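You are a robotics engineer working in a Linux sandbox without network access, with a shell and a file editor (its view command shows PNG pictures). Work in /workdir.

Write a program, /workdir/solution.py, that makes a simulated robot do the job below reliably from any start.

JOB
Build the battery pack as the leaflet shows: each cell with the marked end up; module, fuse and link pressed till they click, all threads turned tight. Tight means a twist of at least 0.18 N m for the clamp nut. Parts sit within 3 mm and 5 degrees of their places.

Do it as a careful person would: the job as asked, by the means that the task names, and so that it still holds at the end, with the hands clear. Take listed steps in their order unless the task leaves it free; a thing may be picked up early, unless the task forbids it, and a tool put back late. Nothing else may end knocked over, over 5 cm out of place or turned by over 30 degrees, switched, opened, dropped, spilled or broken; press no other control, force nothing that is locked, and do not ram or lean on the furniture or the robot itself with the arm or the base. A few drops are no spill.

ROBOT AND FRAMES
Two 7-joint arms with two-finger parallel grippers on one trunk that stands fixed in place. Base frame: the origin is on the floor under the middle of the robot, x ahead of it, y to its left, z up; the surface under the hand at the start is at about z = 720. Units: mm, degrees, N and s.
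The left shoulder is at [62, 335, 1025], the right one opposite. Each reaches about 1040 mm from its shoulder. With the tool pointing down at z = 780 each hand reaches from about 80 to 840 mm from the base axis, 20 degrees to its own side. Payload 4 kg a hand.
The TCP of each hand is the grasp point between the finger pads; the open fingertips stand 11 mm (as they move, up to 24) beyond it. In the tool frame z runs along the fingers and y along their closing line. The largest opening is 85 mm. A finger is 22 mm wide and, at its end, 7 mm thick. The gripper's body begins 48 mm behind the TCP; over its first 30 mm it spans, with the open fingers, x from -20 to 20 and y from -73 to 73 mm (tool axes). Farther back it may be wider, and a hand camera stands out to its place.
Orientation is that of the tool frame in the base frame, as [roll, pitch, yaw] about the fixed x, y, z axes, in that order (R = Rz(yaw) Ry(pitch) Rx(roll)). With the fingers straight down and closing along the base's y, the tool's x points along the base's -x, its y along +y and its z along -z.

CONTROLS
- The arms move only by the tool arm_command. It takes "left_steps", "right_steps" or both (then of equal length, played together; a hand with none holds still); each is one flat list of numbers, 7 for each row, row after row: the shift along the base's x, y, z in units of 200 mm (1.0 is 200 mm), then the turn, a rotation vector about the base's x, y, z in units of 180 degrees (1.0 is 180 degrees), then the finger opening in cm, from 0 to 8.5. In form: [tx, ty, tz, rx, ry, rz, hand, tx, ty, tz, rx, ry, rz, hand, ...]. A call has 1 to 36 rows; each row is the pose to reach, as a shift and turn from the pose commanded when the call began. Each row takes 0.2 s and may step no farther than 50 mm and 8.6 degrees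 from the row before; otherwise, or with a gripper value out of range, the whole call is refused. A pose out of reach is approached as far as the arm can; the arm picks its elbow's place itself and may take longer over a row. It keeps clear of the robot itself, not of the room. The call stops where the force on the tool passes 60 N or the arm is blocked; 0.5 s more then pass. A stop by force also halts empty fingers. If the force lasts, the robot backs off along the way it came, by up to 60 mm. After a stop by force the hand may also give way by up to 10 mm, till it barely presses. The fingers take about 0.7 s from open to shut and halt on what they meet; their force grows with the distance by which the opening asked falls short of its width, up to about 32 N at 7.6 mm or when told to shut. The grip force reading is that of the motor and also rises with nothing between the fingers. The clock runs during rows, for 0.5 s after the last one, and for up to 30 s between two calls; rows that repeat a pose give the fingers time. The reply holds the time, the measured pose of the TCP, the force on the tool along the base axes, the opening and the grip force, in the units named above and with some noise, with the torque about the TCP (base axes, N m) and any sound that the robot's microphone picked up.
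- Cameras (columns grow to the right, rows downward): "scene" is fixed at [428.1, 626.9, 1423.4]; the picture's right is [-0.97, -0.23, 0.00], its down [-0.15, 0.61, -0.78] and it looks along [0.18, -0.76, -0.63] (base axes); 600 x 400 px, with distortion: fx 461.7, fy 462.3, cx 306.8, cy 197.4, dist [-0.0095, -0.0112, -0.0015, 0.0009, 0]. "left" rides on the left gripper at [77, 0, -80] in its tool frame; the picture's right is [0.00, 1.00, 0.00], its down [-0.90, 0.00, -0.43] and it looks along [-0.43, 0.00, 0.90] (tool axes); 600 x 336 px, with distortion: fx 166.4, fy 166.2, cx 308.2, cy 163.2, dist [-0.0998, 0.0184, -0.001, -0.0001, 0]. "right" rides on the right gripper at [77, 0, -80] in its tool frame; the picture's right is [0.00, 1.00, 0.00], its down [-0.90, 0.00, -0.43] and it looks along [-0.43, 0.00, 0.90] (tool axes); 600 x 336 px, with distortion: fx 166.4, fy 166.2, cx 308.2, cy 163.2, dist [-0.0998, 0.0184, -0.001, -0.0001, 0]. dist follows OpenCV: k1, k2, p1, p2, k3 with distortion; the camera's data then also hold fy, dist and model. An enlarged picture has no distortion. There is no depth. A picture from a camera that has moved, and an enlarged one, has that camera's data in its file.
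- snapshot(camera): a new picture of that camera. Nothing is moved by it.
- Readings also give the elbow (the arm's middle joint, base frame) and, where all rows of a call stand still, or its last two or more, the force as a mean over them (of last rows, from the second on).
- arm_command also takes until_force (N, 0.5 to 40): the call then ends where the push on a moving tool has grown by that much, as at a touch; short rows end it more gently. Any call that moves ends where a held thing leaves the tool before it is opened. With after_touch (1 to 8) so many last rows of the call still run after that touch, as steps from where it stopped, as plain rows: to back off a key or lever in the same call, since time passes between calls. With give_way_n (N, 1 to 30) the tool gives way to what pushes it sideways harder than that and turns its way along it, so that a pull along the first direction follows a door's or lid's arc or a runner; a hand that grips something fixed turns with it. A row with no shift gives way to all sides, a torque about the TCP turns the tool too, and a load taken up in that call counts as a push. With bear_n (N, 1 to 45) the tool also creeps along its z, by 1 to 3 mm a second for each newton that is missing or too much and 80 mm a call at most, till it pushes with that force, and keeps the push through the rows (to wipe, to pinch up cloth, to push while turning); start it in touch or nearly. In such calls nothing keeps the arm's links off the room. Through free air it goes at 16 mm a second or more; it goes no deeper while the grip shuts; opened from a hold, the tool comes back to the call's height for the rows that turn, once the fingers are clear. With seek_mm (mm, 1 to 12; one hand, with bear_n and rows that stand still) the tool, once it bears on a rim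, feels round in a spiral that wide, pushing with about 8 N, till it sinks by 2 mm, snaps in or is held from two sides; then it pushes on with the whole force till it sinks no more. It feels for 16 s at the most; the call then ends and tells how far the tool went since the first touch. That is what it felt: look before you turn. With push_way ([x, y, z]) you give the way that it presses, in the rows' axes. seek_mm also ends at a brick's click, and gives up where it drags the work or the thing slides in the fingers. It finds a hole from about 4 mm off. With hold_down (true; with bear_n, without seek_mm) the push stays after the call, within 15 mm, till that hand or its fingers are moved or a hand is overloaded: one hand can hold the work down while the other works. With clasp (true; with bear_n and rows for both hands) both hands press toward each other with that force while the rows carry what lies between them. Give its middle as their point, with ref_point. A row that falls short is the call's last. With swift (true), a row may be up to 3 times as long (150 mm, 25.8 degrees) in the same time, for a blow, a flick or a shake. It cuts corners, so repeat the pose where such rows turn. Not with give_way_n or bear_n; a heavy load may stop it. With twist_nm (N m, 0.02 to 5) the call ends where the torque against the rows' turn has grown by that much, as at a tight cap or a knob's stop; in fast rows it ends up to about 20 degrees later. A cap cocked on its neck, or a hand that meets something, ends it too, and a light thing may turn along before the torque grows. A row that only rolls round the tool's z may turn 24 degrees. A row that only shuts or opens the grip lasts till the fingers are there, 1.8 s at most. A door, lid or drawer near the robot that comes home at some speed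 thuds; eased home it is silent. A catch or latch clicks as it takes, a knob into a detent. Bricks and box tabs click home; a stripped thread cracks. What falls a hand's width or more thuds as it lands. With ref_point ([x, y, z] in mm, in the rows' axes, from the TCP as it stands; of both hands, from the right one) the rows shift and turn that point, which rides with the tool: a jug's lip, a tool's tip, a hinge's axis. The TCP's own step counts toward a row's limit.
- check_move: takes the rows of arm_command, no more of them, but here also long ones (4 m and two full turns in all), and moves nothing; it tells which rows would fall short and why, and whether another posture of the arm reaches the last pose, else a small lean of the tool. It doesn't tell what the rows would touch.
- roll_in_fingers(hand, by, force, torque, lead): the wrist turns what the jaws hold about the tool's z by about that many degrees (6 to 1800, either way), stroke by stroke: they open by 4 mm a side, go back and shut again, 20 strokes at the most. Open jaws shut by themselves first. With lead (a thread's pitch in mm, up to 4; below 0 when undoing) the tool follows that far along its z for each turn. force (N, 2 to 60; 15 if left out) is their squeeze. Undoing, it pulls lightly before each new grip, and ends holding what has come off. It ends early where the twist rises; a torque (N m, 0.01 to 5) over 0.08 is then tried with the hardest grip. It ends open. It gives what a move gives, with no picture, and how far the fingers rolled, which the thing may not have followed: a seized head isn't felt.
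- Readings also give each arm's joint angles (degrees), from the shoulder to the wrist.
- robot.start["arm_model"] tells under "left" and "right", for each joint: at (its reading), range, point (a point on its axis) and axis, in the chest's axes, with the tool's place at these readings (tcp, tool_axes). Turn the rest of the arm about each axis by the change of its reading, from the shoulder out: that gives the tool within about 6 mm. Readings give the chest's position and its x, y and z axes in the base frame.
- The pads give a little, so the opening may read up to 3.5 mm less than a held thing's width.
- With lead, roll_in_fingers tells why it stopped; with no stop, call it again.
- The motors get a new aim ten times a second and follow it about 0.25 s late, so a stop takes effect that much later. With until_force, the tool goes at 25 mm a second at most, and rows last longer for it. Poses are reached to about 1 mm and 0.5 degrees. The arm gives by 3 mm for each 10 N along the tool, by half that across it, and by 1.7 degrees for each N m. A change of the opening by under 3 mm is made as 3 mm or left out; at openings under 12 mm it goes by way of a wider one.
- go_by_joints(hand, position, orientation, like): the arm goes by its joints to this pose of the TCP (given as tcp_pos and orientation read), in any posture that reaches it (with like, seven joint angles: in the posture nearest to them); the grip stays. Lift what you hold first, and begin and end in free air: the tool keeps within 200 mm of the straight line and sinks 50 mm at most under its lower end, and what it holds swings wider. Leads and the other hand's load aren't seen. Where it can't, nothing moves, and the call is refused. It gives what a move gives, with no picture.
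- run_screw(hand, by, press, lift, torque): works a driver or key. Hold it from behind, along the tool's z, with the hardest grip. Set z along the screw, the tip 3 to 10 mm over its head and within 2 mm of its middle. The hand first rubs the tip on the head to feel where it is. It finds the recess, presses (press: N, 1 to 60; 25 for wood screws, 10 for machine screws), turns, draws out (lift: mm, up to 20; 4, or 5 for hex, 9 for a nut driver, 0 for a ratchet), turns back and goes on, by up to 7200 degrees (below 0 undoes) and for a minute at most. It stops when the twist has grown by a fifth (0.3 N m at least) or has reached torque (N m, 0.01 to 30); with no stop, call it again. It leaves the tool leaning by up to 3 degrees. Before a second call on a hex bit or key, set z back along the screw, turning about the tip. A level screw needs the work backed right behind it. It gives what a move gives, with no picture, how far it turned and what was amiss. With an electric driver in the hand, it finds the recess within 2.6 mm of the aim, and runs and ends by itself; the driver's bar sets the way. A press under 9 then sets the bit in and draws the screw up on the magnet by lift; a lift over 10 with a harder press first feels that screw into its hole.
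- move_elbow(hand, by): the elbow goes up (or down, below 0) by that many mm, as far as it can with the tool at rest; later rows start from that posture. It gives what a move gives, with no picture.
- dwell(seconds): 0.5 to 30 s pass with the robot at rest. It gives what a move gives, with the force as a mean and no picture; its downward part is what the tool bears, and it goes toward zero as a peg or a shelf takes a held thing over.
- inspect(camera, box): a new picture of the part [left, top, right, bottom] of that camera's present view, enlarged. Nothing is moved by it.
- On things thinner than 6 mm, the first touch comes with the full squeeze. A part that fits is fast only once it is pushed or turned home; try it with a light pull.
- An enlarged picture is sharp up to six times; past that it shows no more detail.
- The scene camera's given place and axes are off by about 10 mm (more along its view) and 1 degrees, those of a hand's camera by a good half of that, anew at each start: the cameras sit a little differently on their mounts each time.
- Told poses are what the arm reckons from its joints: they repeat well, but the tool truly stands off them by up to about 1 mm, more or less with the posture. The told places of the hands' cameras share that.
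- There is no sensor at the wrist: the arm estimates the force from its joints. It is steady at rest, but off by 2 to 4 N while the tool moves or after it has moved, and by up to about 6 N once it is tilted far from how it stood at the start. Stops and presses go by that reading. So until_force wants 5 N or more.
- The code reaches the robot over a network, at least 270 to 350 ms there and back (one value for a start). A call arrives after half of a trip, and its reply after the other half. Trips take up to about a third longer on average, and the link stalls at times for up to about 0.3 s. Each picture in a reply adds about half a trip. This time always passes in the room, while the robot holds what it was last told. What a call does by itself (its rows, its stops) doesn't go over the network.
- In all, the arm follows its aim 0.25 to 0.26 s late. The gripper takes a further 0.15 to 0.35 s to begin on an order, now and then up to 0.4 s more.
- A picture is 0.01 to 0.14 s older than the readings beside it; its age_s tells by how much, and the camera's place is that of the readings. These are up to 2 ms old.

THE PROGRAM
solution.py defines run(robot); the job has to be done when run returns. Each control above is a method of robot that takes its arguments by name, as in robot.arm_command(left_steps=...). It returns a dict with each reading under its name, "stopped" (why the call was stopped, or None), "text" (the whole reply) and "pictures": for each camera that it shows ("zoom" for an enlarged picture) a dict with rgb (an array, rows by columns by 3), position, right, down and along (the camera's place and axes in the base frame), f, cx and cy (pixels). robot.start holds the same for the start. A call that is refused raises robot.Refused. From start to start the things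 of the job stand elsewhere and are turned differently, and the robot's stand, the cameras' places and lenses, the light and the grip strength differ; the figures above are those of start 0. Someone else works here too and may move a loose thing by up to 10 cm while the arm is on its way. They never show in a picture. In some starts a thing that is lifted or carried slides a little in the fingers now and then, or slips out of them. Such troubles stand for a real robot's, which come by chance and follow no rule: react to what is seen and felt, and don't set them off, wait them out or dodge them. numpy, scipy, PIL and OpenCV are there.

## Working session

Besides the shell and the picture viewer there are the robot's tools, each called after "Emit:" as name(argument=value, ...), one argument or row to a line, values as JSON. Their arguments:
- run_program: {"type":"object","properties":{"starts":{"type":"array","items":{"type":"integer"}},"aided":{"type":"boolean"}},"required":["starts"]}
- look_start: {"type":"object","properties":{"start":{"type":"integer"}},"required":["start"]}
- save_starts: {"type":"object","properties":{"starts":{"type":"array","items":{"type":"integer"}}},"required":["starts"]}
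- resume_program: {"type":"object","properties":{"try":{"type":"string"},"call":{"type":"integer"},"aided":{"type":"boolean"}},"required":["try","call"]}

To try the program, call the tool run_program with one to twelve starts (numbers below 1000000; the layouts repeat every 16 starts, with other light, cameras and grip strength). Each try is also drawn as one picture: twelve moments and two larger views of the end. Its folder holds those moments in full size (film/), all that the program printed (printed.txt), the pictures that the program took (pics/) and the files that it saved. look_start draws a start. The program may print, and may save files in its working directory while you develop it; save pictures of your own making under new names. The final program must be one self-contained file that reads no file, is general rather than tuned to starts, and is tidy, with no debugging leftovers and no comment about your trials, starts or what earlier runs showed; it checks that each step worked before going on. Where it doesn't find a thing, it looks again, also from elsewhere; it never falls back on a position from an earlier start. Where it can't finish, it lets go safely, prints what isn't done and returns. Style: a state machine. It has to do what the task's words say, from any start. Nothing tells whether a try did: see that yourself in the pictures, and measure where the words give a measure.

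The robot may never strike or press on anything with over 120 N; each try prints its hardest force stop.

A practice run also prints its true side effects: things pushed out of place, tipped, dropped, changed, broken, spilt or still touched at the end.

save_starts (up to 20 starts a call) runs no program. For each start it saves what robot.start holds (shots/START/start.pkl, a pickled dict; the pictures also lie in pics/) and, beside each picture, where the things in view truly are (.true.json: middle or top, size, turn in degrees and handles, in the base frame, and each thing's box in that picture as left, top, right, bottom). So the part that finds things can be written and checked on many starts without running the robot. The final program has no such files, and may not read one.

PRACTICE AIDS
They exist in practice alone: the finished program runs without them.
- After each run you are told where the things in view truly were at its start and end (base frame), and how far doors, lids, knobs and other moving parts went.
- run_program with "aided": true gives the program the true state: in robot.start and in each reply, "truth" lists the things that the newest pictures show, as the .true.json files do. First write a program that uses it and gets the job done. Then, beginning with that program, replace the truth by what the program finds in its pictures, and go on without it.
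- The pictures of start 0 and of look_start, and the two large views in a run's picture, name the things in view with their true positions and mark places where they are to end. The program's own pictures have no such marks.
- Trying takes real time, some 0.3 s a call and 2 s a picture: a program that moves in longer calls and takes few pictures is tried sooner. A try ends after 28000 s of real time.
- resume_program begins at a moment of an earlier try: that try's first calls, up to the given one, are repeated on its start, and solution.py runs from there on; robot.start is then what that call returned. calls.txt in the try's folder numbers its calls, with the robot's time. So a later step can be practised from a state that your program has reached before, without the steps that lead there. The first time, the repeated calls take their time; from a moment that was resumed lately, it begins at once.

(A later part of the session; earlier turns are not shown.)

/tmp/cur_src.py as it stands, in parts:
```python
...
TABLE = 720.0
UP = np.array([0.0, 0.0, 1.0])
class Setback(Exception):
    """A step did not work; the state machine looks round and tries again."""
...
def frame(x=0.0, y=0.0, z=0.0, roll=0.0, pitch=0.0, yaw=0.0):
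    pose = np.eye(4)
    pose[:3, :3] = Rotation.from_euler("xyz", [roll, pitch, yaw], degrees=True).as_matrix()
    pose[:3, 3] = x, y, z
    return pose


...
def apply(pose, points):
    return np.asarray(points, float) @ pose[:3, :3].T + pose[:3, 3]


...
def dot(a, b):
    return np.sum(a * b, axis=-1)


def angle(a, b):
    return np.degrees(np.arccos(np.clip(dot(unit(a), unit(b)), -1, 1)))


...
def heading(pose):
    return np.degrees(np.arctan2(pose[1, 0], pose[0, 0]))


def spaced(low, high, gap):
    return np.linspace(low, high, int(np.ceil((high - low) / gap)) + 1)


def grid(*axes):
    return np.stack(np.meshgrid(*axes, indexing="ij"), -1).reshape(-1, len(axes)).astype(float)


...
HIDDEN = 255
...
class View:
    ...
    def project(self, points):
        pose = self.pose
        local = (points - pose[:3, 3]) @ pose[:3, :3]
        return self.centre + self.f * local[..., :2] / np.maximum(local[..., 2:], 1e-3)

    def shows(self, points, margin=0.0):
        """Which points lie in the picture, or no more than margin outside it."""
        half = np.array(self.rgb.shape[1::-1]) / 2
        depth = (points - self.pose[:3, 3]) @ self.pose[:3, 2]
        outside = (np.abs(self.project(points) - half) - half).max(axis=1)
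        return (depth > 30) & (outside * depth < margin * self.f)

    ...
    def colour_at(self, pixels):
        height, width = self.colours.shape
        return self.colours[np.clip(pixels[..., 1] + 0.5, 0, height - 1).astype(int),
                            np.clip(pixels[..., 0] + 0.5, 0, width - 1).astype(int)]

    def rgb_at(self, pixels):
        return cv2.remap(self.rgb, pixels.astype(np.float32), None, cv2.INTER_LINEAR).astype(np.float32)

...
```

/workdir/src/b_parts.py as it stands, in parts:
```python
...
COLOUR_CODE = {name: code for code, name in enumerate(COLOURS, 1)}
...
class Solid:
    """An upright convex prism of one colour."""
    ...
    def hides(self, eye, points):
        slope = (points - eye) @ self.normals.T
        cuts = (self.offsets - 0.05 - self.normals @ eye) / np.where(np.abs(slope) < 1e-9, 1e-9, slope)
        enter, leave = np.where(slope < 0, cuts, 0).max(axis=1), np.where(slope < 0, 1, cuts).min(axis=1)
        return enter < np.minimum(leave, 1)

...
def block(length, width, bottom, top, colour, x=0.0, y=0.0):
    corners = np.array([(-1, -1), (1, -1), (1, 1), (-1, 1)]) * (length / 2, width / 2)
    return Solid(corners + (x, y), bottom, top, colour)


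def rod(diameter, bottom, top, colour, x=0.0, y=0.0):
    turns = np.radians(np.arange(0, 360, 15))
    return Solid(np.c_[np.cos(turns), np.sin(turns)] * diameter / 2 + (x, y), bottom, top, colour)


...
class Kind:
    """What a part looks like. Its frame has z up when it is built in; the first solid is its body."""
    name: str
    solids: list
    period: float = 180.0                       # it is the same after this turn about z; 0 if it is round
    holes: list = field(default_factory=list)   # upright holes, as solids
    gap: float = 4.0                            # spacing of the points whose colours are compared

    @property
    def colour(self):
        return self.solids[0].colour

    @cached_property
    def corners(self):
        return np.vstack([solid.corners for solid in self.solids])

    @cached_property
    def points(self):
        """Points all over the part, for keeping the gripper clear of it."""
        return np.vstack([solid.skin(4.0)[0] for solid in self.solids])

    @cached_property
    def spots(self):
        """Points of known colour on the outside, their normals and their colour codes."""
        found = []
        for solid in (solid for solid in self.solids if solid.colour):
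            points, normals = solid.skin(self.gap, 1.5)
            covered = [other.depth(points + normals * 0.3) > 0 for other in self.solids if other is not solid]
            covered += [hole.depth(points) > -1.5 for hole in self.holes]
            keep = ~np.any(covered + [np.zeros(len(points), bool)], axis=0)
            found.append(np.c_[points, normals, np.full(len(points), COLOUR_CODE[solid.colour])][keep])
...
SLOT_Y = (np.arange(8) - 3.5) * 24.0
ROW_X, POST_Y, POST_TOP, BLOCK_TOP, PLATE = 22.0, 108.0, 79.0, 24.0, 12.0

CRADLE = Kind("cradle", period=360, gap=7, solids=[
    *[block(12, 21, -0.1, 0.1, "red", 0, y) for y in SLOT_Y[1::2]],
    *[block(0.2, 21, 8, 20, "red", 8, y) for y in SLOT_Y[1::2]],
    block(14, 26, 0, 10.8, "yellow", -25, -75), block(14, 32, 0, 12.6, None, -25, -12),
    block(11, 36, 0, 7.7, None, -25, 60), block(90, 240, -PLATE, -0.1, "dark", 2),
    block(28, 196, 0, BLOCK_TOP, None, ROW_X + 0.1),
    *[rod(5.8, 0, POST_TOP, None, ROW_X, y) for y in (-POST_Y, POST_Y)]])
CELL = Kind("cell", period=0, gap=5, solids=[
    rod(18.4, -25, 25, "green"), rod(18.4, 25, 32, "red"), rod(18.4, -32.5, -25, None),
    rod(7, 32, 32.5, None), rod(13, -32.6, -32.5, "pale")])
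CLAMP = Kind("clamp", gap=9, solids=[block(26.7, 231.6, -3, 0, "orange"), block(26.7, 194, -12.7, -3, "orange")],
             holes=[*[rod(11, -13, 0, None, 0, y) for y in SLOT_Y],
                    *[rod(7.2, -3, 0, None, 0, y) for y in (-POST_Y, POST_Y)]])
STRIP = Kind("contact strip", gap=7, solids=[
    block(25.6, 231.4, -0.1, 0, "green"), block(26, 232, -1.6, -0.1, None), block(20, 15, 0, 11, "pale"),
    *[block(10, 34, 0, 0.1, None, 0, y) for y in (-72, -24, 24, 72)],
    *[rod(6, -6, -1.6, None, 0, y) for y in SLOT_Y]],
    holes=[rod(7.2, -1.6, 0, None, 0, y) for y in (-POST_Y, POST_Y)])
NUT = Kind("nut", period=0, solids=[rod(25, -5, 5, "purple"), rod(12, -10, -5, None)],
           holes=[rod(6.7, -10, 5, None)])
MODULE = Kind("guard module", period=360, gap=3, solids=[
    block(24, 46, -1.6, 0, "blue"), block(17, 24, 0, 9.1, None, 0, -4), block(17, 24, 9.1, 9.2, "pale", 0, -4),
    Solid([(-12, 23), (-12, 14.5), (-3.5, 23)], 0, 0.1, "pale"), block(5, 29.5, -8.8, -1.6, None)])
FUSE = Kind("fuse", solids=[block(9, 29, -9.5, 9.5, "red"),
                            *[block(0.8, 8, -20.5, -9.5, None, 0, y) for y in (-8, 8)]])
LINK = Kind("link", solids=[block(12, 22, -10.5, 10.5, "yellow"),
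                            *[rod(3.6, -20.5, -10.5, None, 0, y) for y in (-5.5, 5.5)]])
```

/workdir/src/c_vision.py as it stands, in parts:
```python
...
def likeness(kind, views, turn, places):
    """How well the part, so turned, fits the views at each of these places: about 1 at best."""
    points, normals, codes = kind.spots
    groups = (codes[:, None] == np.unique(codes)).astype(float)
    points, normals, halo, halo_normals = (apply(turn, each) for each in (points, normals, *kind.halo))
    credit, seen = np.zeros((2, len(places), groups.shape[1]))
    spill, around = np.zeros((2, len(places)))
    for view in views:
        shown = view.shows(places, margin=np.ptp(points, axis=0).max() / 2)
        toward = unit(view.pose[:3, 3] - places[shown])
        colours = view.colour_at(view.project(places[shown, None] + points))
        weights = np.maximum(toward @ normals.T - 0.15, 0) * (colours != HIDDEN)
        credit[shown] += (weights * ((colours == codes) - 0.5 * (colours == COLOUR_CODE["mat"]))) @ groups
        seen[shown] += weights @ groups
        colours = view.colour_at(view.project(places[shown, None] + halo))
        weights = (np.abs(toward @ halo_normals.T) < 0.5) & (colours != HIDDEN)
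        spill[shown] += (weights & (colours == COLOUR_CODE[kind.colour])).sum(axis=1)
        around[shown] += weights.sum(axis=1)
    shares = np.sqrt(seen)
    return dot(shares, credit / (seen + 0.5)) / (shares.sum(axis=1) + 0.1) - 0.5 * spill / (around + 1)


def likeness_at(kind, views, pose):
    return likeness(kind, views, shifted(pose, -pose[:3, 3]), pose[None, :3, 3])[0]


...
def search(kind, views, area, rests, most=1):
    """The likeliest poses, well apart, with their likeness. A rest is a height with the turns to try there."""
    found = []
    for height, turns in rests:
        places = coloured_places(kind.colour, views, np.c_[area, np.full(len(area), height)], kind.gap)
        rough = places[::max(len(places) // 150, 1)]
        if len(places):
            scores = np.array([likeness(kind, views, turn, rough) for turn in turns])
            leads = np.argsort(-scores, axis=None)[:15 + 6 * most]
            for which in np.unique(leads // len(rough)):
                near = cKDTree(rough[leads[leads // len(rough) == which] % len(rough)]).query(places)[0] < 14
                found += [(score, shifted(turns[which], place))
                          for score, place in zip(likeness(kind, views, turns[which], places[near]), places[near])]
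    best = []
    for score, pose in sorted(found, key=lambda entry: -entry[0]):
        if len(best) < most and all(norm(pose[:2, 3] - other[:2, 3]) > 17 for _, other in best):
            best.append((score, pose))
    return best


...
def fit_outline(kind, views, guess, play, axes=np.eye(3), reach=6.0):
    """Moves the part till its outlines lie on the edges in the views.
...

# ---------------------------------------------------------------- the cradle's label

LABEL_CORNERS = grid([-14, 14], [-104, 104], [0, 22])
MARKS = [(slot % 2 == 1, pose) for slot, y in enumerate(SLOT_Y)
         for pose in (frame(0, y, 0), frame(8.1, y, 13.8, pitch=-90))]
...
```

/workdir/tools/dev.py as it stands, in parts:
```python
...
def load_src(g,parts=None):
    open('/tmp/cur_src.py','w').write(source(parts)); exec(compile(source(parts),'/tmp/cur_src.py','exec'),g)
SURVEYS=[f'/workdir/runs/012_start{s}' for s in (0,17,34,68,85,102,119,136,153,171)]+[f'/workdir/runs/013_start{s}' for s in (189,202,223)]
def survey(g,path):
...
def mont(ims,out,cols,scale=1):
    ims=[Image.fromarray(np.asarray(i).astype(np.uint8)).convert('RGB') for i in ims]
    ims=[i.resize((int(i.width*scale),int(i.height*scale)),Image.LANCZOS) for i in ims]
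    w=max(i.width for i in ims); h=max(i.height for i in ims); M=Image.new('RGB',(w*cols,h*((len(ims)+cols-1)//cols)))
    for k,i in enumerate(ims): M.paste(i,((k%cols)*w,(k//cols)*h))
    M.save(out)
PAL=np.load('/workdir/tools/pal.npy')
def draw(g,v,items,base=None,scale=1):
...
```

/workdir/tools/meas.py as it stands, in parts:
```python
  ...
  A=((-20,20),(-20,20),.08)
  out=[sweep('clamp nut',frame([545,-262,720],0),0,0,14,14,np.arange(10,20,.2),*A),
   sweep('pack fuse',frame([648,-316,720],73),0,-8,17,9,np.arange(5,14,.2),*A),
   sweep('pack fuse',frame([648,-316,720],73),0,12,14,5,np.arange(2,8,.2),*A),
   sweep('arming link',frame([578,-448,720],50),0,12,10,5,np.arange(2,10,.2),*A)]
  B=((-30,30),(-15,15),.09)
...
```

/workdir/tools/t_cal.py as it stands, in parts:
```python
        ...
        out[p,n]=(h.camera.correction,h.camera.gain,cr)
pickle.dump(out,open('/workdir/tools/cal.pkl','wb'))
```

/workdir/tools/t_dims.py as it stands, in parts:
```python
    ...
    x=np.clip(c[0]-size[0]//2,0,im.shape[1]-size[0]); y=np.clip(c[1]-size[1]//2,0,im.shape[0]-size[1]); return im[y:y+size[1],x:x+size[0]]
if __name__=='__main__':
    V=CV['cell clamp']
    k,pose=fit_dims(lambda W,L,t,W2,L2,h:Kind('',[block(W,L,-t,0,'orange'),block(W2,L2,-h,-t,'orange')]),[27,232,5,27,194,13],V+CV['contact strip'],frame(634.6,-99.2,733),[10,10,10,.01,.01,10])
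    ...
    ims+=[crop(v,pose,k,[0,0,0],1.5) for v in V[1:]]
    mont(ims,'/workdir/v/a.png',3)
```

```bash
cd /workdir; python3 - <<'E'
p='src/b_parts.py'; s=open(p).read()
s=s.replace('''    gap: float = 4.0                            # spacing of the points whose colours are compared
''','''    gap: float = 4.0                            # spacing of the points whose colours are compared
    buried: float = -np.inf                     # below this level it may be hidden in a hole
    rests: list = field(default_factory=list)   # how it is found lying: pitch, and height over the table
    lookalikes: list = field(default_factory=lambda: [np.eye(4)])   # turns that leave its outline the same
    pins: bool = False                          # whether the solids after its body are pins
''')
i=s.index('CELL = Kind(')
s=s[:i]+'''CELL = Kind(
    "cell", period=0, gap=5, buried=-12, rests=[(0, 32.5), (0, 38.5), (180, 32.5), (180, 38.5), (90, 9.2)],
    solids=[rod(18.4, -25, 25, "green"), rod(18.4, 25, 32, "red"), rod(18.4, -32.5, -25, None),
            rod(7, 32, 32.5, None), rod(13, -32.6, -32.5, "pale")])
CLAMP = Kind(
    "clamp", gap=9, rests=[(0, 12.5)],
    solids=[block(26.8, 231.6, -2.5, 0, "orange"), block(26, 194.5, -12.7, -2.5, "orange")],
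    holes=[*[rod(11, -13, 0, None, 0, y) for y in SLOT_Y], *[rod(7.2, -3, 0, None, 0, y) for y in POSTS]])
STRIP = Kind(
    "contact strip", gap=7, rests=[(0, 5.5), (0, 15), (-24, 11), (24, 11), (-42, 10), (42, 10)],
    solids=[block(26.2, 231.8, -0.1, 0, "green"), block(26, 231.6, -1.6, -0.1, None), block(20, 15, 0, 11, "pale"),
            *[block(10, 34, 0, 0.1, None, 0, y) for y in (-72, -24, 24, 72)],
            *[rod(6, -5.5, -1.6, None, 0, y) for y in SLOT_Y]],
    holes=[rod(7.2, -1.6, 0, None, 0, y) for y in POSTS])
NUT = Kind(
    "nut", period=0, rests=[(0, 9.7)],
    solids=[rod(25.5, -4.8, 4.8, "purple"), rod(12, -9.8, -4.8, None)], holes=[rod(6.7, -10, 5, None)])
MODULE = Kind(
    "guard module", period=360, gap=3, rests=[(0, 8.3), (-35, 8.5), (35, 8.5)], lookalikes=[frame(), frame(yaw=180)],
    solids=[block(24, 46, -1.6, 0, "blue"), block(17, 24, 0, 9.2, None, 0, -4),
            Solid([(-12, 23), (-12, 14), (-3, 23)], 0, 0.1, "pale"), block(5, 29.5, -8.4, -1.6, None)])
FUSE = Kind(
    "fuse", rests=[(90, 4.5)], lookalikes=[frame(), frame(roll=180)], pins=True,
    solids=[block(8.6, 28.6, -9.4, 9.4, "red"), *[block(0.8, 8, -20.5, -9.4, None, 0, y) for y in (-8, 8)]])
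LINK = Kind(
    "link", rests=[(90, 6)], lookalikes=[frame(roll=roll) for roll in (0, 90, 180, 270)], pins=True,
    solids=[block(11.2, 21.4, -10.5, 10.5, "yellow"), *[rod(3.6, -20.5, -10.5, None, 0, y) for y in (-5.5, 5.5)]])
'''
s=s.replace('ROW_X, POST_Y, POST_TOP, BLOCK_TOP, PLATE = 22.0, 108.0, 79.0, 24.0, 12.0','POSTS = (-108.0, 108.0)\nROW_X, POST_TOP, BLOCK_TOP, PLATE = 22.0, 79.0, 24.0, 12.0')
s=s.replace('for y in (-POST_Y, POST_Y)]])','for y in POSTS]])')
s=s.replace('''    @cached_property
    def spins(self):
        return [frame(yaw=yaw) for yaw in np.arange(0, 360, self.period or 15)]
''','''    @cached_property
    def spins(self):
        return np.array([frame(yaw=yaw) for yaw in np.arange(0, 360, self.period or 15)])

    def turns(self, pitch):
        """The ways in which it can lie with this pitch, as far as they look different."""
        if not self.period and pitch % 180 == 0:
            return [frame(pitch=pitch)]
        step = 4 if np.ptp(self.corners[:, 1]) > 100 else 15
        return [frame(pitch=pitch, yaw=yaw) for yaw in range(0, 360 if self.period != 180 else 180, step)]
''')
open(p,'w').write(s)

p='src/c_vision.py'; s=open(p).read()
s=s.replace('''    points, normals, codes = kind.spots
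    groups = (codes[:, None] == np.unique(codes)).astype(float)
    points, normals, halo, halo_normals = (apply(turn, each) for each in (points, normals, *kind.halo))
''','''    points, normals, codes = kind.spots
    points, normals, halo, halo_normals = (apply(turn, each) for each in (points, normals, *kind.halo))
    groups = 1.0 * (codes[:, None] == np.unique(codes)) * (points[:, 2:] > kind.buried)
''')
s=s.replace('''    return dot(shares, credit / (seen + 0.5)) / (shares.sum(axis=1) + 0.1) - 0.5 * spill / (around + 1)''',
'''    return dot(shares, credit / (seen + 0.5)) / (shares.sum(axis=1) + 0.1) - 0.8 * spill / (around + 1)''')
s=s.replace("rough = places[::max(len(places) // 150, 1)]","rough = places[::max(len(places) * len(turns) // 5000, 1)]")
s=s.replace('''

# ---------------------------------------------------------------- the cradle's label
''','''

def pin_contrast(kind, views, pose):
    """How clearly a part's pins stand out from what lies beside them: 0 to 1."""
    contrasts = [np.zeros(1)]
    for view, pin in itertools.product(views, kind.solids[1:] if kind.pins else []):
        aside = np.ptp(pin.outline[:, 1]) / 2 + 1.8
        points = grid([0], pin.outline[:, 1].mean() + [-aside, 0, aside], spaced(pin.bottom + 2.5, pin.top - 2, 1))
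        hidden = kind.solids[0].hides(apply(inv(pose), view.pose[:3, 3]), points)
        pixels = view.project(apply(pose, points))
        seen = ~(hidden | (view.colour_at(pixels) == HIDDEN)).reshape(3, -1).any(axis=0)
        left, middle, right = view.rgb_at(pixels.reshape(3, -1, 2))
        contrasts.append(np.sqrt(np.maximum(dot(middle - left, middle - right), 0))[seen])
    return min(np.concatenate(contrasts).mean() / 60, 1)


def fit_part(kind, views, guess, play, reach=6.0):
    """Fits a lying part and tells which way round it lies. Returns its pose and its likeness."""
    pose = fit_outline(kind, views, guess, play, reach=reach)[0]
    if len(kind.lookalikes) > 1:
        pose = max((pose @ turn for turn in kind.lookalikes),
                   key=lambda pose: likeness_at(kind, views, pose) + pin_contrast(kind, views, pose))
    return pose, likeness_at(kind, views, pose)


# ---------------------------------------------------------------- the cradle's label
''')
open(p,'w').write(s)
E
cat > src/c_zbench.py <<'E'


# ---------------------------------------------------------------- the bench and what lies on it

@dataclass(eq=False)
class Part:
    kind: Kind
    pose: np.ndarray

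    @property
    def points(self):
        return apply(self.pose, self.kind.points)


def count_colours(views, points, *groups):
    """For each group of colours, in how many views each point shows one of them."""
    colours = np.array([np.where(view.shows(points), view.colour_at(view.project(points)), HIDDEN) for view in views])
    return [np.isin(colours, [COLOUR_CODE[name] for name in group]).sum(axis=0) for group in groups]


class Bench:
    """The blue mat, the boards that stand behind it, and the wooden things on and beside it."""

    def __init__(self, views):
        xs, ys = spaced(380, 920, 4), spaced(-760, 680, 4)
        floor = grid(xs, ys, [TABLE])
        blue, other = count_colours(views, floor, ["mat"], ["pale", "green"])
        mask = cv2.morphologyEx((blue > other).reshape(len(xs), -1).astype(np.uint8), cv2.MORPH_OPEN, np.ones((3, 3)))
        _, patches, sizes, _ = cv2.connectedComponentsWithStats(mask)
        self.mat = floor[(sizes[patches.ravel(), cv2.CC_STAT_AREA] > 250) & (mask.ravel() > 0)]
        if len(self.mat) < 1500:
            raise Setback("the mat was not seen")
        middle, sides, turn = cv2.minAreaRect(self.mat[:, :2].astype(np.float32))
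        self.pose = frame(*middle, TABLE, yaw=(turn + 45) % 90 - 45)
        self.half = np.sort(sides) / 2 + 2
        boards = grid([self.half[0] + 18], spaced(-700, 700, 8), spaced(0, 280, 8))
        boards[:, 0] += np.minimum(0.3 * boards[:, 2], 32)
        self.fixtures = np.vstack([apply(self.pose, boards), self.wooden_things(views)])

    def area(self, gap, margin, right=None):
        """Points all over the mat and a margin round it."""
        across, along = self.half + margin
        right = along if right is None else self.half[1] + right
        return apply(self.pose, grid(spaced(-across, across, gap), spaced(-right, along, gap), [0]))[:, :2]

    def wooden_things(self, views):
        """Fills the room that looks wooden from all sides; only beside the mat is any of it tall."""
        columns, layers = self.area(4, 20, right=170), []
        beside = apply(inv(self.pose), np.c_[columns, np.zeros(len(columns))])[:, 1] < -self.half[1] - 10
        for height in (4, 11, 19, 29, 42, 56, 70, 85, 100):
            points = np.c_[columns, np.full(len(columns), TABLE + height)]
            wood, blue, other = count_colours(views, points, ["wood"], ["mat"], ["green", "pale"])
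            solid = (wood > 4 * blue + np.where(beside, 4, 0.7) * other) & (beside | (height < 35))
            columns, beside = columns[solid], beside[solid]
            layers.append(points[solid])
        return np.vstack(layers)


def find_loose(kind, views, bench, known, most):
    """Up to so many parts of a kind that are none of the known ones, each with its likeness."""
    long = np.ptp(kind.corners[:, 1]) > 100
    area = bench.area(5 if long else 3, 25, right=0 if kind.colour == "green" else 130)
    taken = [part.points[:, :2] for part in known if part.kind in (CRADLE, kind)]
    area = area[cKDTree(np.vstack(taken)).query(area)[0] > 6]
    found = []
    for rests in ([rest for rest in kind.rests if rest[0] != 90 or kind.pins], kind.rests)[:1 + (kind is CELL)]:
        found = []
        for _, pose in search(kind, views, area, [(TABLE + z, kind.turns(pitch)) for pitch, z in rests], most + 2):
            pose, score = fit_part(kind, views, pose, [8, 8, 3, 8, 8, 8] if kind.period else [5, 5, 2, 1, 1, 1])
            found.append((score, Part(kind, pose)))
        found.sort(key=lambda entry: -entry[0])
    return found
E
cat > tools/t_find.py <<'E'
import sys,time; sys.path.insert(0,'/workdir/tools')
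from dev import *
load_src(globals())
cal=pickle.load(open('/workdir/tools/cal.pkl','rb'))
def load(p):
    H,V,T=survey(globals(),p)
    for n,h in H.items(): h.camera.correction,h.camera.gain,cr=cal[p,n]
    return H,[v for v in V if v.kind=='wide'],T,cr
NAMES={CELL:'pack cell',CLAMP:'cell clamp',STRIP:'contact strip',NUT:'clamp nut',MODULE:'guard module',FUSE:'pack fuse',LINK:'arming link'}
def topmap(b,parts=()):
    im=np.zeros((200,420,3),np.uint8)
    def put(P,c):
        u=((520-P[:,1])/3).astype(int); v=((920-P[:,0])/3).astype(int); ok=(u>=0)&(u<419)&(v>=0)&(v<199)
        for du in(0,1):
            for dv in(0,1): im[v[ok]+dv,u[ok]+du]=c[ok] if isinstance(c,np.ndarray) else c
    put(b.mat,(40,60,90)); F=b.fixtures[np.argsort(b.fixtures[:,2])]
    put(F,cv2.applyColorMap(np.clip((F[:,2]-720)*5,0,255).astype(np.uint8),cv2.COLORMAP_JET)[:,0,::-1])
    for p in parts: put(p.points,(255,255,255))
    return im
if __name__=='__main__':
  ims=[]
  for p in SURVEYS[int(sys.argv[1]):int(sys.argv[2])]:
    H,W,T,cr=load(p); t=time.time(); b=Bench(W); print(p[-8:],b.pose[:2,3],'%.1f'%heading(b.pose),b.half,'%.1fs'%(time.time()-t)); parts=[Part(CRADLE,cr)]
    for kind,n in NAMES.items():
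        t=time.time(); tt=[x for x in T if x['name']==n]
        f=find_loose(kind,W,b,parts,len(tt)); s=''
        for sc,part in f:
            pose=part.pose; c=apply(pose,(kind.corners.min(0)+kind.corners.max(0))/2)
            x=min(tt,key=lambda x:norm(np.array(x['centre'][:2])-c[:2]))
            s+='|%.0f d%.0f'%(100*sc,norm(np.array(x['centre'])-c))
            e=angle(pose[:3,2],UP)-x['tilt']
            if abs(e)>3: s+=' t%.0f'%e
        print('  ',n.split()[-1],'%.0fs'%(time.time()-t),s,end='')
        parts+=[q for _,q in f[:len(tt)]]
    print(); ims.append(topmap(b,parts))
  mont(ims,'/workdir/v/a.png',4)
E
python3 tools/t_find.py 0 13
```

```text
2_start0 [660. -98.] 0.0 [138. 360.] 0.3s
   cell 8s |74 d2 t178|72 d2 t179|72 d2 t180|68 d3 t180|68 d10|66 d2 t179|61 d2 t179|54 d10|46 d522 t165|35 d516 t171   clamp 2s |86 d1 t5|76 d12 t5|75 d13 t5   strip 9s |61 d2|-6 d202 t-18|-8 d337   nut 0s |81 d1|81 d1|78 d1|78 d1   module 2s |41 d1|25 d27 t51|23 d30 t39   fuse 1s |91 d1 t-11|87 d1 t-4|49 d8 t27   link 1s |66 d1 t4|66 d2 t7|64 d3 t-12
_start17 [610. -50.] 0.0 [140. 360.] 0.3s
   cell 8s |71 d8|70 d4 t179|66 d4 t178|66 d3 t179|65 d8|64 d3 t177|61 d4 t179|56 d4 t179|41 d173 t176|29 d182 t173   clamp 2s |76 d2 t6|63 d13 t7|62 d17 t5   strip 9s |69 d2|53 d13|44 d36   nut 0s |79 d2 t3|78 d1 t4|77 d1 t3|76 d1   module 3s |52 d1 t4|30 d25 t49|-15 d667 t97   fuse 1s |81 d4 t20|59 d10 t-11|41 d13 t53   link 1s |76 d1|32 d2 t-60|31 d10 t-6
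_start34 [658.   2.] 0.0 [140. 360.] 0.3s
   cell 7s |76 d3 t178|75 d2 t180|73 d3 t178|72 d2 t180|69 d3 t178|66 d3 t179|62 d10|62 d10|59 d11|54 d3 t179   clamp 2s |87 d2|74 d11|72 d14   strip 9s |69 d2|54 d12|51 d12   nut 0s |87 d1|87 d1|82 d1|81 d1   module 2s |41 d684 t71|31 d2 t15|-8 d645 t31   fuse 1s |86 d1 t7|86 d1 t6|85 d1   link 1s |85 d2 t4|84 d2 t5|80 d4 t5
_start68 [658.  -2.] 0.0 [140. 360.] 0.3s
   cell 8s |77 d3 t179|73 d3 t180|73 d2 t180|72 d2 t179|70 d3 t179|63 d2 t179|59 d11|59 d11|42 d7|27 d21 t179   clamp 2s |84 d2 t5|71 d13 t5|69 d11 t5   strip 9s |71 d2|57 d10|44 d33   nut 0s |86 d2|86 d2|83 d2|83 d2   module 2s |55 d2 t6|37 d28 t19|32 d27 t41   fuse 1s |85 d1 t-6|84 d1 t-5|80 d3 t16   link 1s |90 d2 t6|89 d2|78 d2 t9
_start85 [ 658. -102.] 0.0 [140. 360.] 0.3s
   cell 8s |79 d2 t180|73 d3 t179|69 d3 t179|69 d3 t178|67 d2|66 d11|59 d2 t178|54 d10|40 d522 t175|36 d517 t162   clamp 2s |84 d1|68 d11|67 d12   strip 9s |75 d2|60 d11|50 d26   nut 0s |92 d2|84 d2|14 d16|11 d16   module 2s |50 d2|22 d16 t4|16 d651 t41   fuse 1s |83 d2 t-3|28 d12 t-10|26 d15 t-13   link 1s |87 d3 t6|85 d2 t4|56 d7 t-33
start102 [658. 100.] 0.0 [140. 358.] 0.3s
   cell 8s |73 d4 t179|73 d4 t178|66 d5 t178|64 d11|63 d11|59 d5 t179|58 d4 t179|57 d3 t179|55 d4 t173|55 d11   clamp 2s |76 d3|68 d12 t4|67 d13   strip 9s |67 d2|55 d14|44 d126 t3   nut 0s |84 d1|84 d1|84 d1|80 d2 t3   module 3s |37 d573 t38|28 d521 t65|-42 d495 t44   fuse 1s |80 d4 t15|73 d2 t-16|24 d13 t15   link 1s |74 d2 t-7|63 d10 t-9
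start119 [658.9   0.7] -0.4 [141.4 362. ] 0.3s
   cell 8s |76 d3 t179|70 d3 t179|68 d3 t179|65 d3 t179|64 d3 t180|64 d11|64 d11|58 d11|45 d11 t180|33 d19 t176   clamp 2s |81 d1 t4|71 d11 t4|69 d10 t5   strip 9s |67 d1|50 d10|44 d22   nut 0s |79 d2|73 d2|72 d1|64 d7 t5   module 3s |41 d1|32 d599 t65|-9 d596 t50   fuse 1s |70 d6 t17|62 d7 t18   link 1s |76 d2|73 d6 t8
start136 [662. -50.] 0.0 [140. 360.] 0.3s
   cell 8s |65 d5 t174|63 d3 t180|61 d2 t179|61 d1 t172|60 d3 t177|57 d4 t175|56 d529 t169|52 d11|47 d10 t-6|27 d485 t174   clamp 2s |74 d2 t6|62 d12 t5|62 d14 t7   strip 8s |61 d3 t3|10 d633 t38|1 d650 t36   nut 0s |87 d2|84 d1|80 d3|79 d3   module 3s |40 d1 t6|28 d25 t40|-14 d668 t38   fuse 1s |91 d2 t3|85 d2|84 d3   link 1s |67 d2 t-7|64 d6|63 d10
start153 [610.   0.] 0.0 [140. 358.] 0.3s
   cell 7s |83 d5 t175|71 d2 t179|71 d4 t178|68 d3 t179|68 d2 t178|64 d3 t177|64 d3 t177|64 d10|50 d11|36 d11 t178   clamp 2s |80 d1 t5|65 d18 t5|60 d37 t6   strip 9s |60 d2|60 d2|37 d25   nut 0s |81 d1|81 d1|73 d1 t3|59 d7   module 2s |40 d1|31 d25 t46|24 d805 t52   fuse 1s |65 d3 t15|64 d4 t23|59 d5 t21   link 1s |71 d1 t4|70 d2 t18
start171 [610. -98.] 0.0 [140. 360.] 0.3s
   cell 8s |77 d2 t180|75 d1 t180|73 d3 t179|72 d2 t180|72 d2 t179|65 d2 t179|60 d9|60 d9|44 d437 t173|29 d506 t167   clamp 2s |73 d11 t7|72 d13 t7|65 d36 t6   strip 9s |71 d1|52 d12|42 d35   nut 0s |82 d1|82 d1|77 d1 t3|77 d1   module 2s |55 d1 t3|40 d18 t51|31 d508 t83   fuse 1s |74 d2 t15|69 d4 t24|60 d7 t24   link 1s |75 d2 t6|56 d5 t21|54 d7 t-21
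start189 [662. 100.] 0.0 [140. 358.] 0.3s
   cell 7s |76 d3 t180|75 d3 t180|75 d4 t180|73 d4 t179|69 d2 t179|67 d10 t-4|66 d11 t-4|62 d12|62 d12|40 d12 t178   clamp 2s |76 d2 t11|65 d12 t12|63 d14 t13   strip 8s |65 d3 t4|65 d3 t4|-6 d252 t39   nut 0s |84 d0|84 d1|84 d1|76 d1   module 3s |20 d467 t-23|-1 d486 t-7|-14 d475 t36   fuse 1s |84 d1 t-10|83 d1 t-7|83 d1 t-7   link 1s |76 d1 t-4|74 d1 t-5
start202 [660.  50.] 0.0 [142. 360.] 0.3s
   cell 8s |71 d3 t179|70 d4 t179|63 d3 t176|62 d1 t179|62 d2 t179|62 d1 t179|58 d11|56 d6 t179|53 d10|52 d10   clamp 2s |32 d4 t7|27 d9 t6|27 d16 t7   strip 9s |66 d2|54 d14|51 d10   nut 0s |81 d2|77 d2 t3|76 d2 t5|73 d2 t3   module 2s |21 d536 t31|21 d588 t69|19 d23 t32   fuse 1s |76 d4 t15|41 d9 t8   link 1s |69 d3 t-13|55 d10 t-8|49 d2 t8
start223 [658.   2.] 0.0 [140. 360.] 0.3s
   cell 8s |75 d2 t178|74 d2 t179|73 d3 t179|72 d3 t179|71 d3 t180|67 d2 t179|65 d2 t179|61 d9|57 d10 t-3|48 d10 t178   clamp 2s |78 d2 t6|68 d13 t7|67 d13 t8   strip 9s |52 d1|36 d400 t27|29 d384 t74   nut 0s |87 d1|86 d1|80 d1|76 d5 t6   module 2s |27 d27 t37|23 d22 t47|-9 d729 t27   fuse 1s |80 d1 t-4|80 d0|80 d1   link 1s |72 d2 t13|71 d2 t7|28 d10 t-67
```

View /workdir/v/a.png

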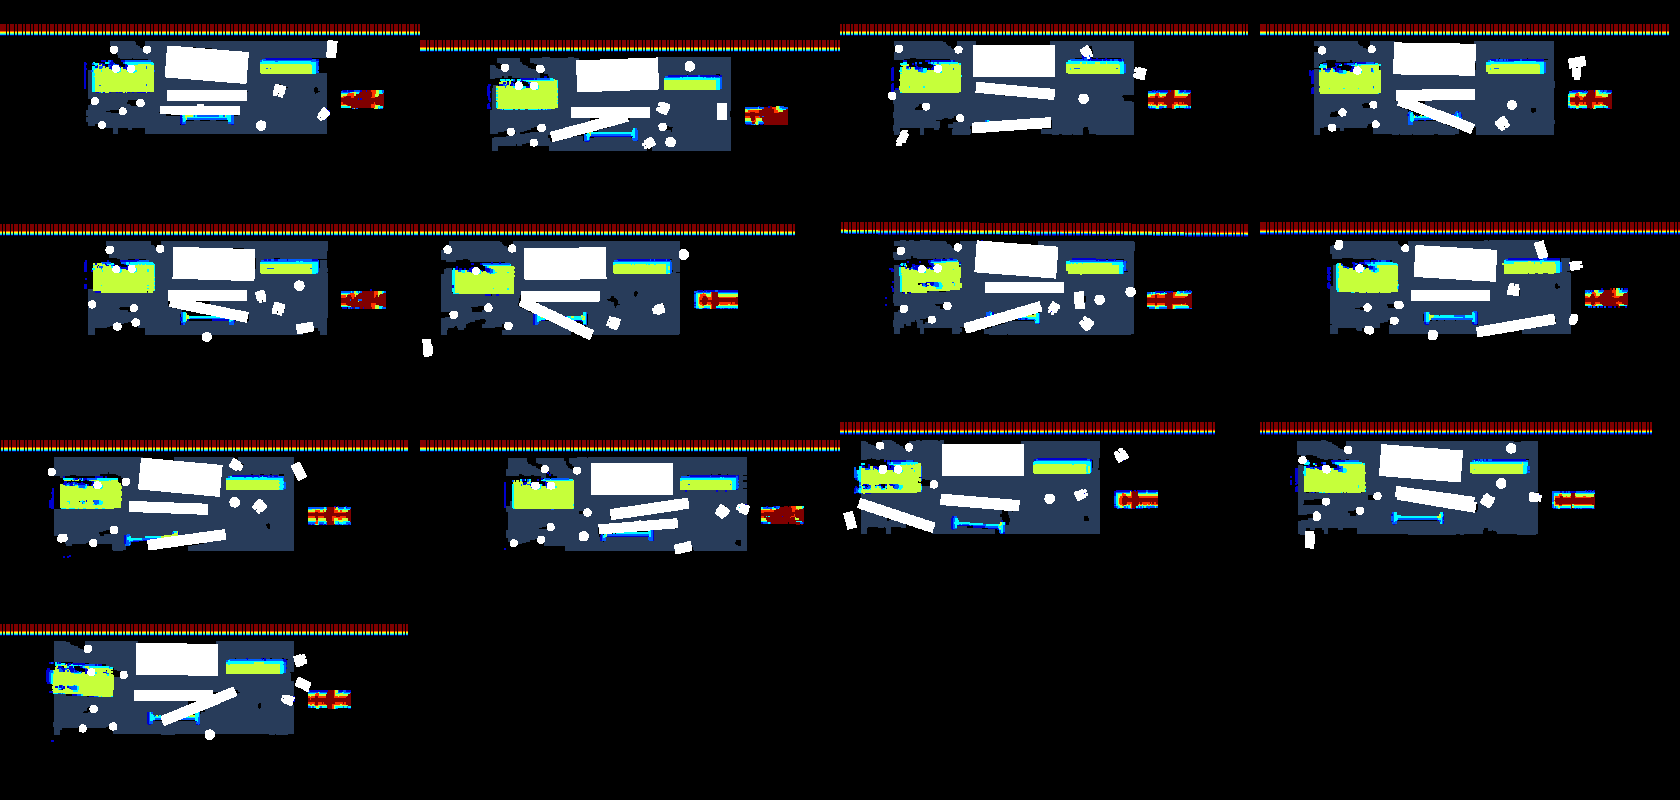

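```bash
cd /workdir; cat > /tmp/a.py <<'E'
import sys; sys.path.insert(0,'/workdir/tools')
from t_find import *
def crop(v,p,r,pal=False,size=200):
    c=v.project(np.array(p,float)); s=v.f/norm(v.pose[:3,3]-p)*r
    M=np.array([[size/2/s,0,size/2-c[0]*size/2/s],[0,size/2/s,size/2-c[1]*size/2/s]])
    return cv2.warpAffine(PAL[v.colours] if pal else v.rgb,M,(size,size),flags=cv2.INTER_NEAREST if pal else cv2.INTER_CUBIC)
ims=[]
H,W,T,cr=load(SURVEYS[0])
for p,i in [((613,99,770),2),((618,236,770),1),((715,127,775),2),((715,127,775),7),((546,215,770),0)]:
    ims+=[crop(W[i],p,35),crop(W[i],p,35,1)]
for k in (2,5,10,11,12):
    H,W,T,cr=load(SURVEYS[k]); m=np.array([x for x in T if x['name']=='guard module'][0]['centre'])
    vs=[v for v in W if v.shows(m[None])[0] and v.colour_at(v.project(m))!=HIDDEN]; vs.sort(key=lambda v:norm(v.pose[:3,3]-m)); vs=(vs*2)[:len(vs)]
    print(len(vs))
    for j in np.linspace(0,len(vs)-1,5).astype(int): ims+=[crop(vs[j],m,35),crop(vs[j],m,35,1)]
mont(ims,'v/a.png',10,.85)
E
python3 /tmp/a.py
```

```text
8
14
10
10
6
```

View /workdir/v/a.png

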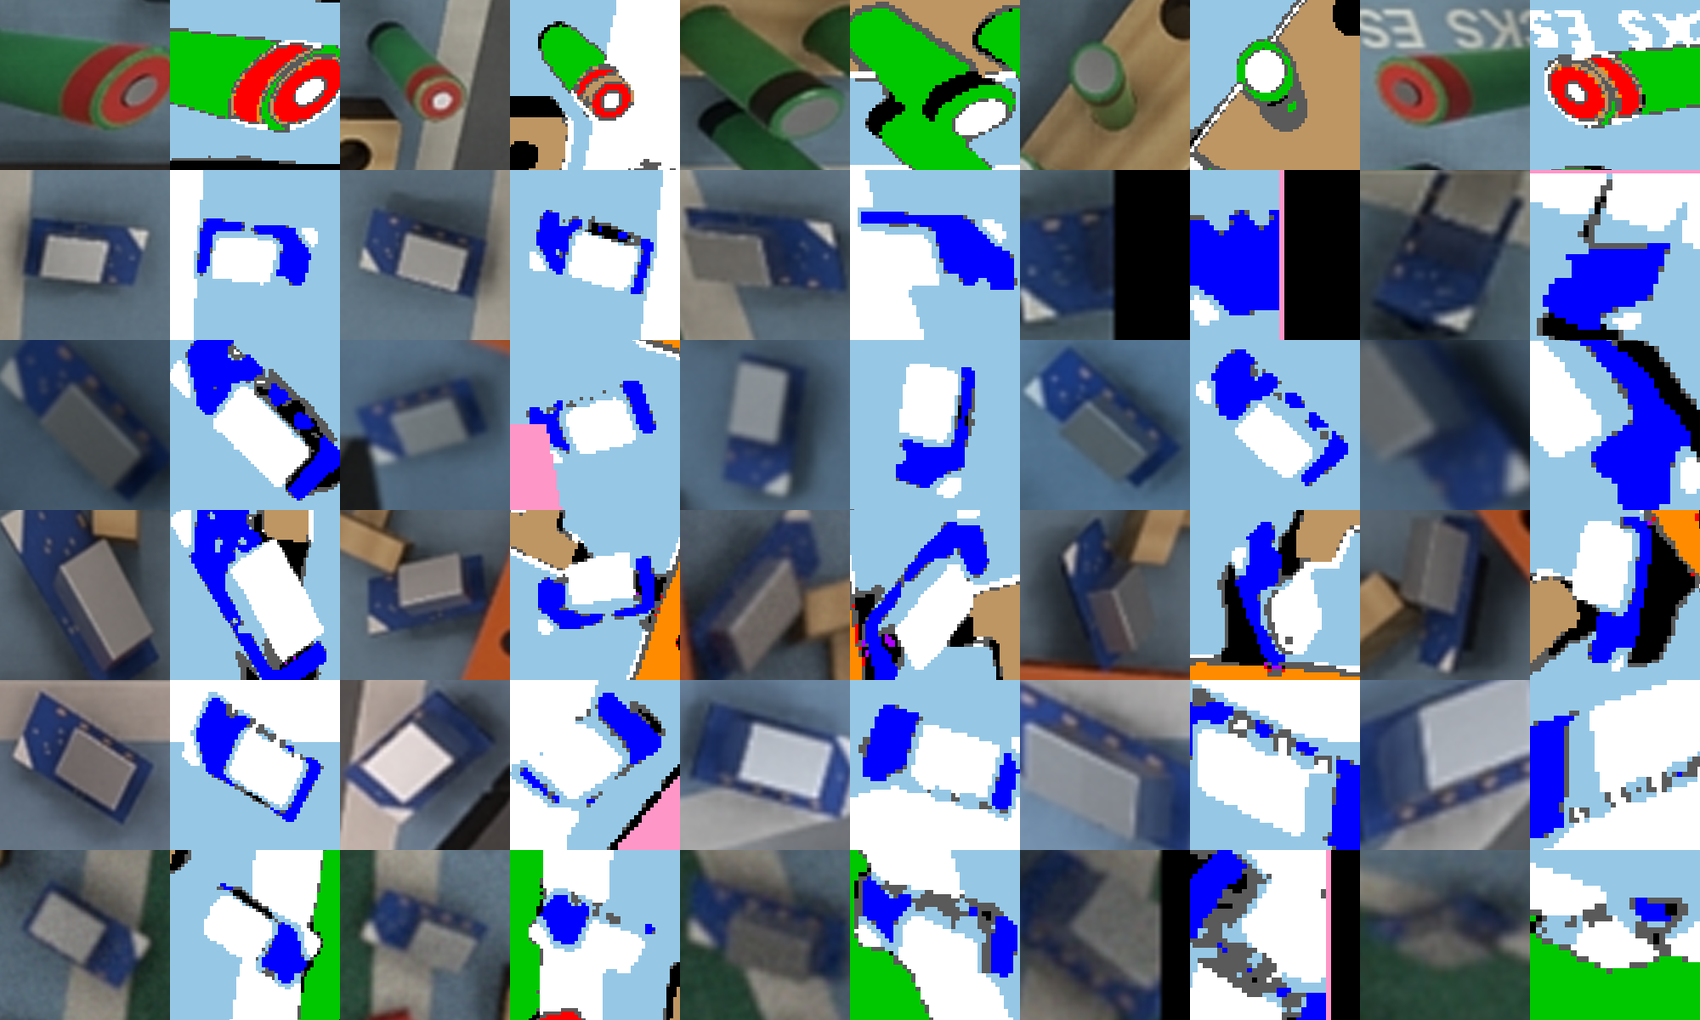

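```bash
cd /workdir; cat > /tmp/a.py <<'E'
import sys; sys.path.insert(0,'/workdir/tools')
from t_find import *
np.set_printoptions(precision=2)
for p in SURVEYS:
    H,W,T,cr=load(p); b=Bench(W); x=[x for x in T if x['name']=='guard module'][0]
    pose=frame(*x['centre'][:2],728.3,yaw=x['yaw']+90)
    P=apply(pose,grid([-8,-4,0,4,8],[11,13],[0])); out=[]
    import scipy.ndimage as ni
    inner=b.mat[cKDTree(b.mat).query(b.mat,k=9)[0][:,-1]<6]
    for pts in (P,inner):
        a=[]
        for v in W:
            ok=v.shows(pts); px=v.project(pts[ok])
            if not len(px): continue
            c=v.colour_at(px); rgb=v.rgb_at(px[None])[0][(c!=HIDDEN)&((pts is P)|np.isin(c,[COLOUR_CODE['mat'],COLOUR_CODE['blue']]))]*v.camera.gain/255
            if len(rgb): a.append(cv2.cvtColor(rgb[None].astype(np.float32),cv2.COLOR_RGB2HSV)[0])
        a=np.vstack(a); a=a[(a[:,0]>180)&(a[:,0]<260)&(a[:,1]>.2)]; q=[10,50,90] if pts is P else [1,50,95,99]
        out.append('h%s s%s v%s'%(np.percentile(a[:,0],q).round().astype(int),np.percentile(a[:,1],q),np.percentile(a[:,2],q)[:2]))
    print(*out,sep=' | ')
E
python3 /tmp/a.py
```

```text
h[220 222 224] s[0.25 0.6  0.7 ] v[0.39 0.47] | h[205 207 209 210] s[0.29 0.34 0.35 0.35] v[0.37 0.64]
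h[221 222 224] s[0.58 0.68 0.76] v[0.35 0.41] | h[204 207 209 210] s[0.28 0.34 0.35 0.36] v[0.37 0.64]
h[221 222 225] s[0.5  0.64 0.73] v[0.43 0.48] | h[203 207 209 210] s[0.3  0.33 0.35 0.35] v[0.39 0.62]
h[221 222 224] s[0.53 0.65 0.74] v[0.39 0.43] | h[204 207 209 209] s[0.29 0.33 0.35 0.35] v[0.39 0.61]
h[222 223 225] s[0.47 0.63 0.7 ] v[0.44 0.51] | h[204 207 209 210] s[0.29 0.34 0.35 0.36] v[0.38 0.63]
h[220 222 224] s[0.39 0.62 0.71] v[0.5  0.54] | h[205 207 209 210] s[0.28 0.33 0.35 0.35] v[0.4  0.63]
h[221 222 224] s[0.4  0.62 0.71] v[0.49 0.54] | h[203 208 211 213] s[0.28 0.33 0.35 0.36] v[0.37 0.62]
h[220 221 224] s[0.33 0.68 0.76] v[0.34 0.4 ] | h[203 207 209 210] s[0.27 0.33 0.35 0.35] v[0.38 0.64]
h[221 222 224] s[0.53 0.65 0.73] v[0.4  0.44] | h[205 208 210 211] s[0.28 0.33 0.35 0.35] v[0.4  0.64]
h[221 223 225] s[0.45 0.62 0.68] v[0.44 0.53] | h[203 207 209 210] s[0.28 0.34 0.36 0.36] v[0.41 0.67]
h[222 223 226] s[0.34 0.58 0.69] v[0.38 0.47] | h[203 207 209 210] s[0.29 0.33 0.35 0.36] v[0.39 0.61]
h[223 224 227] s[0.51 0.63 0.69] v[0.45 0.57] | h[205 208 210 211] s[0.27 0.33 0.34 0.35] v[0.38 0.63]
h[221 224 228] s[0.35 0.6  0.67] v[0.4  0.45] | h[203 207 210 212] s[0.29 0.33 0.35 0.35] v[0.39 0.62]
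```

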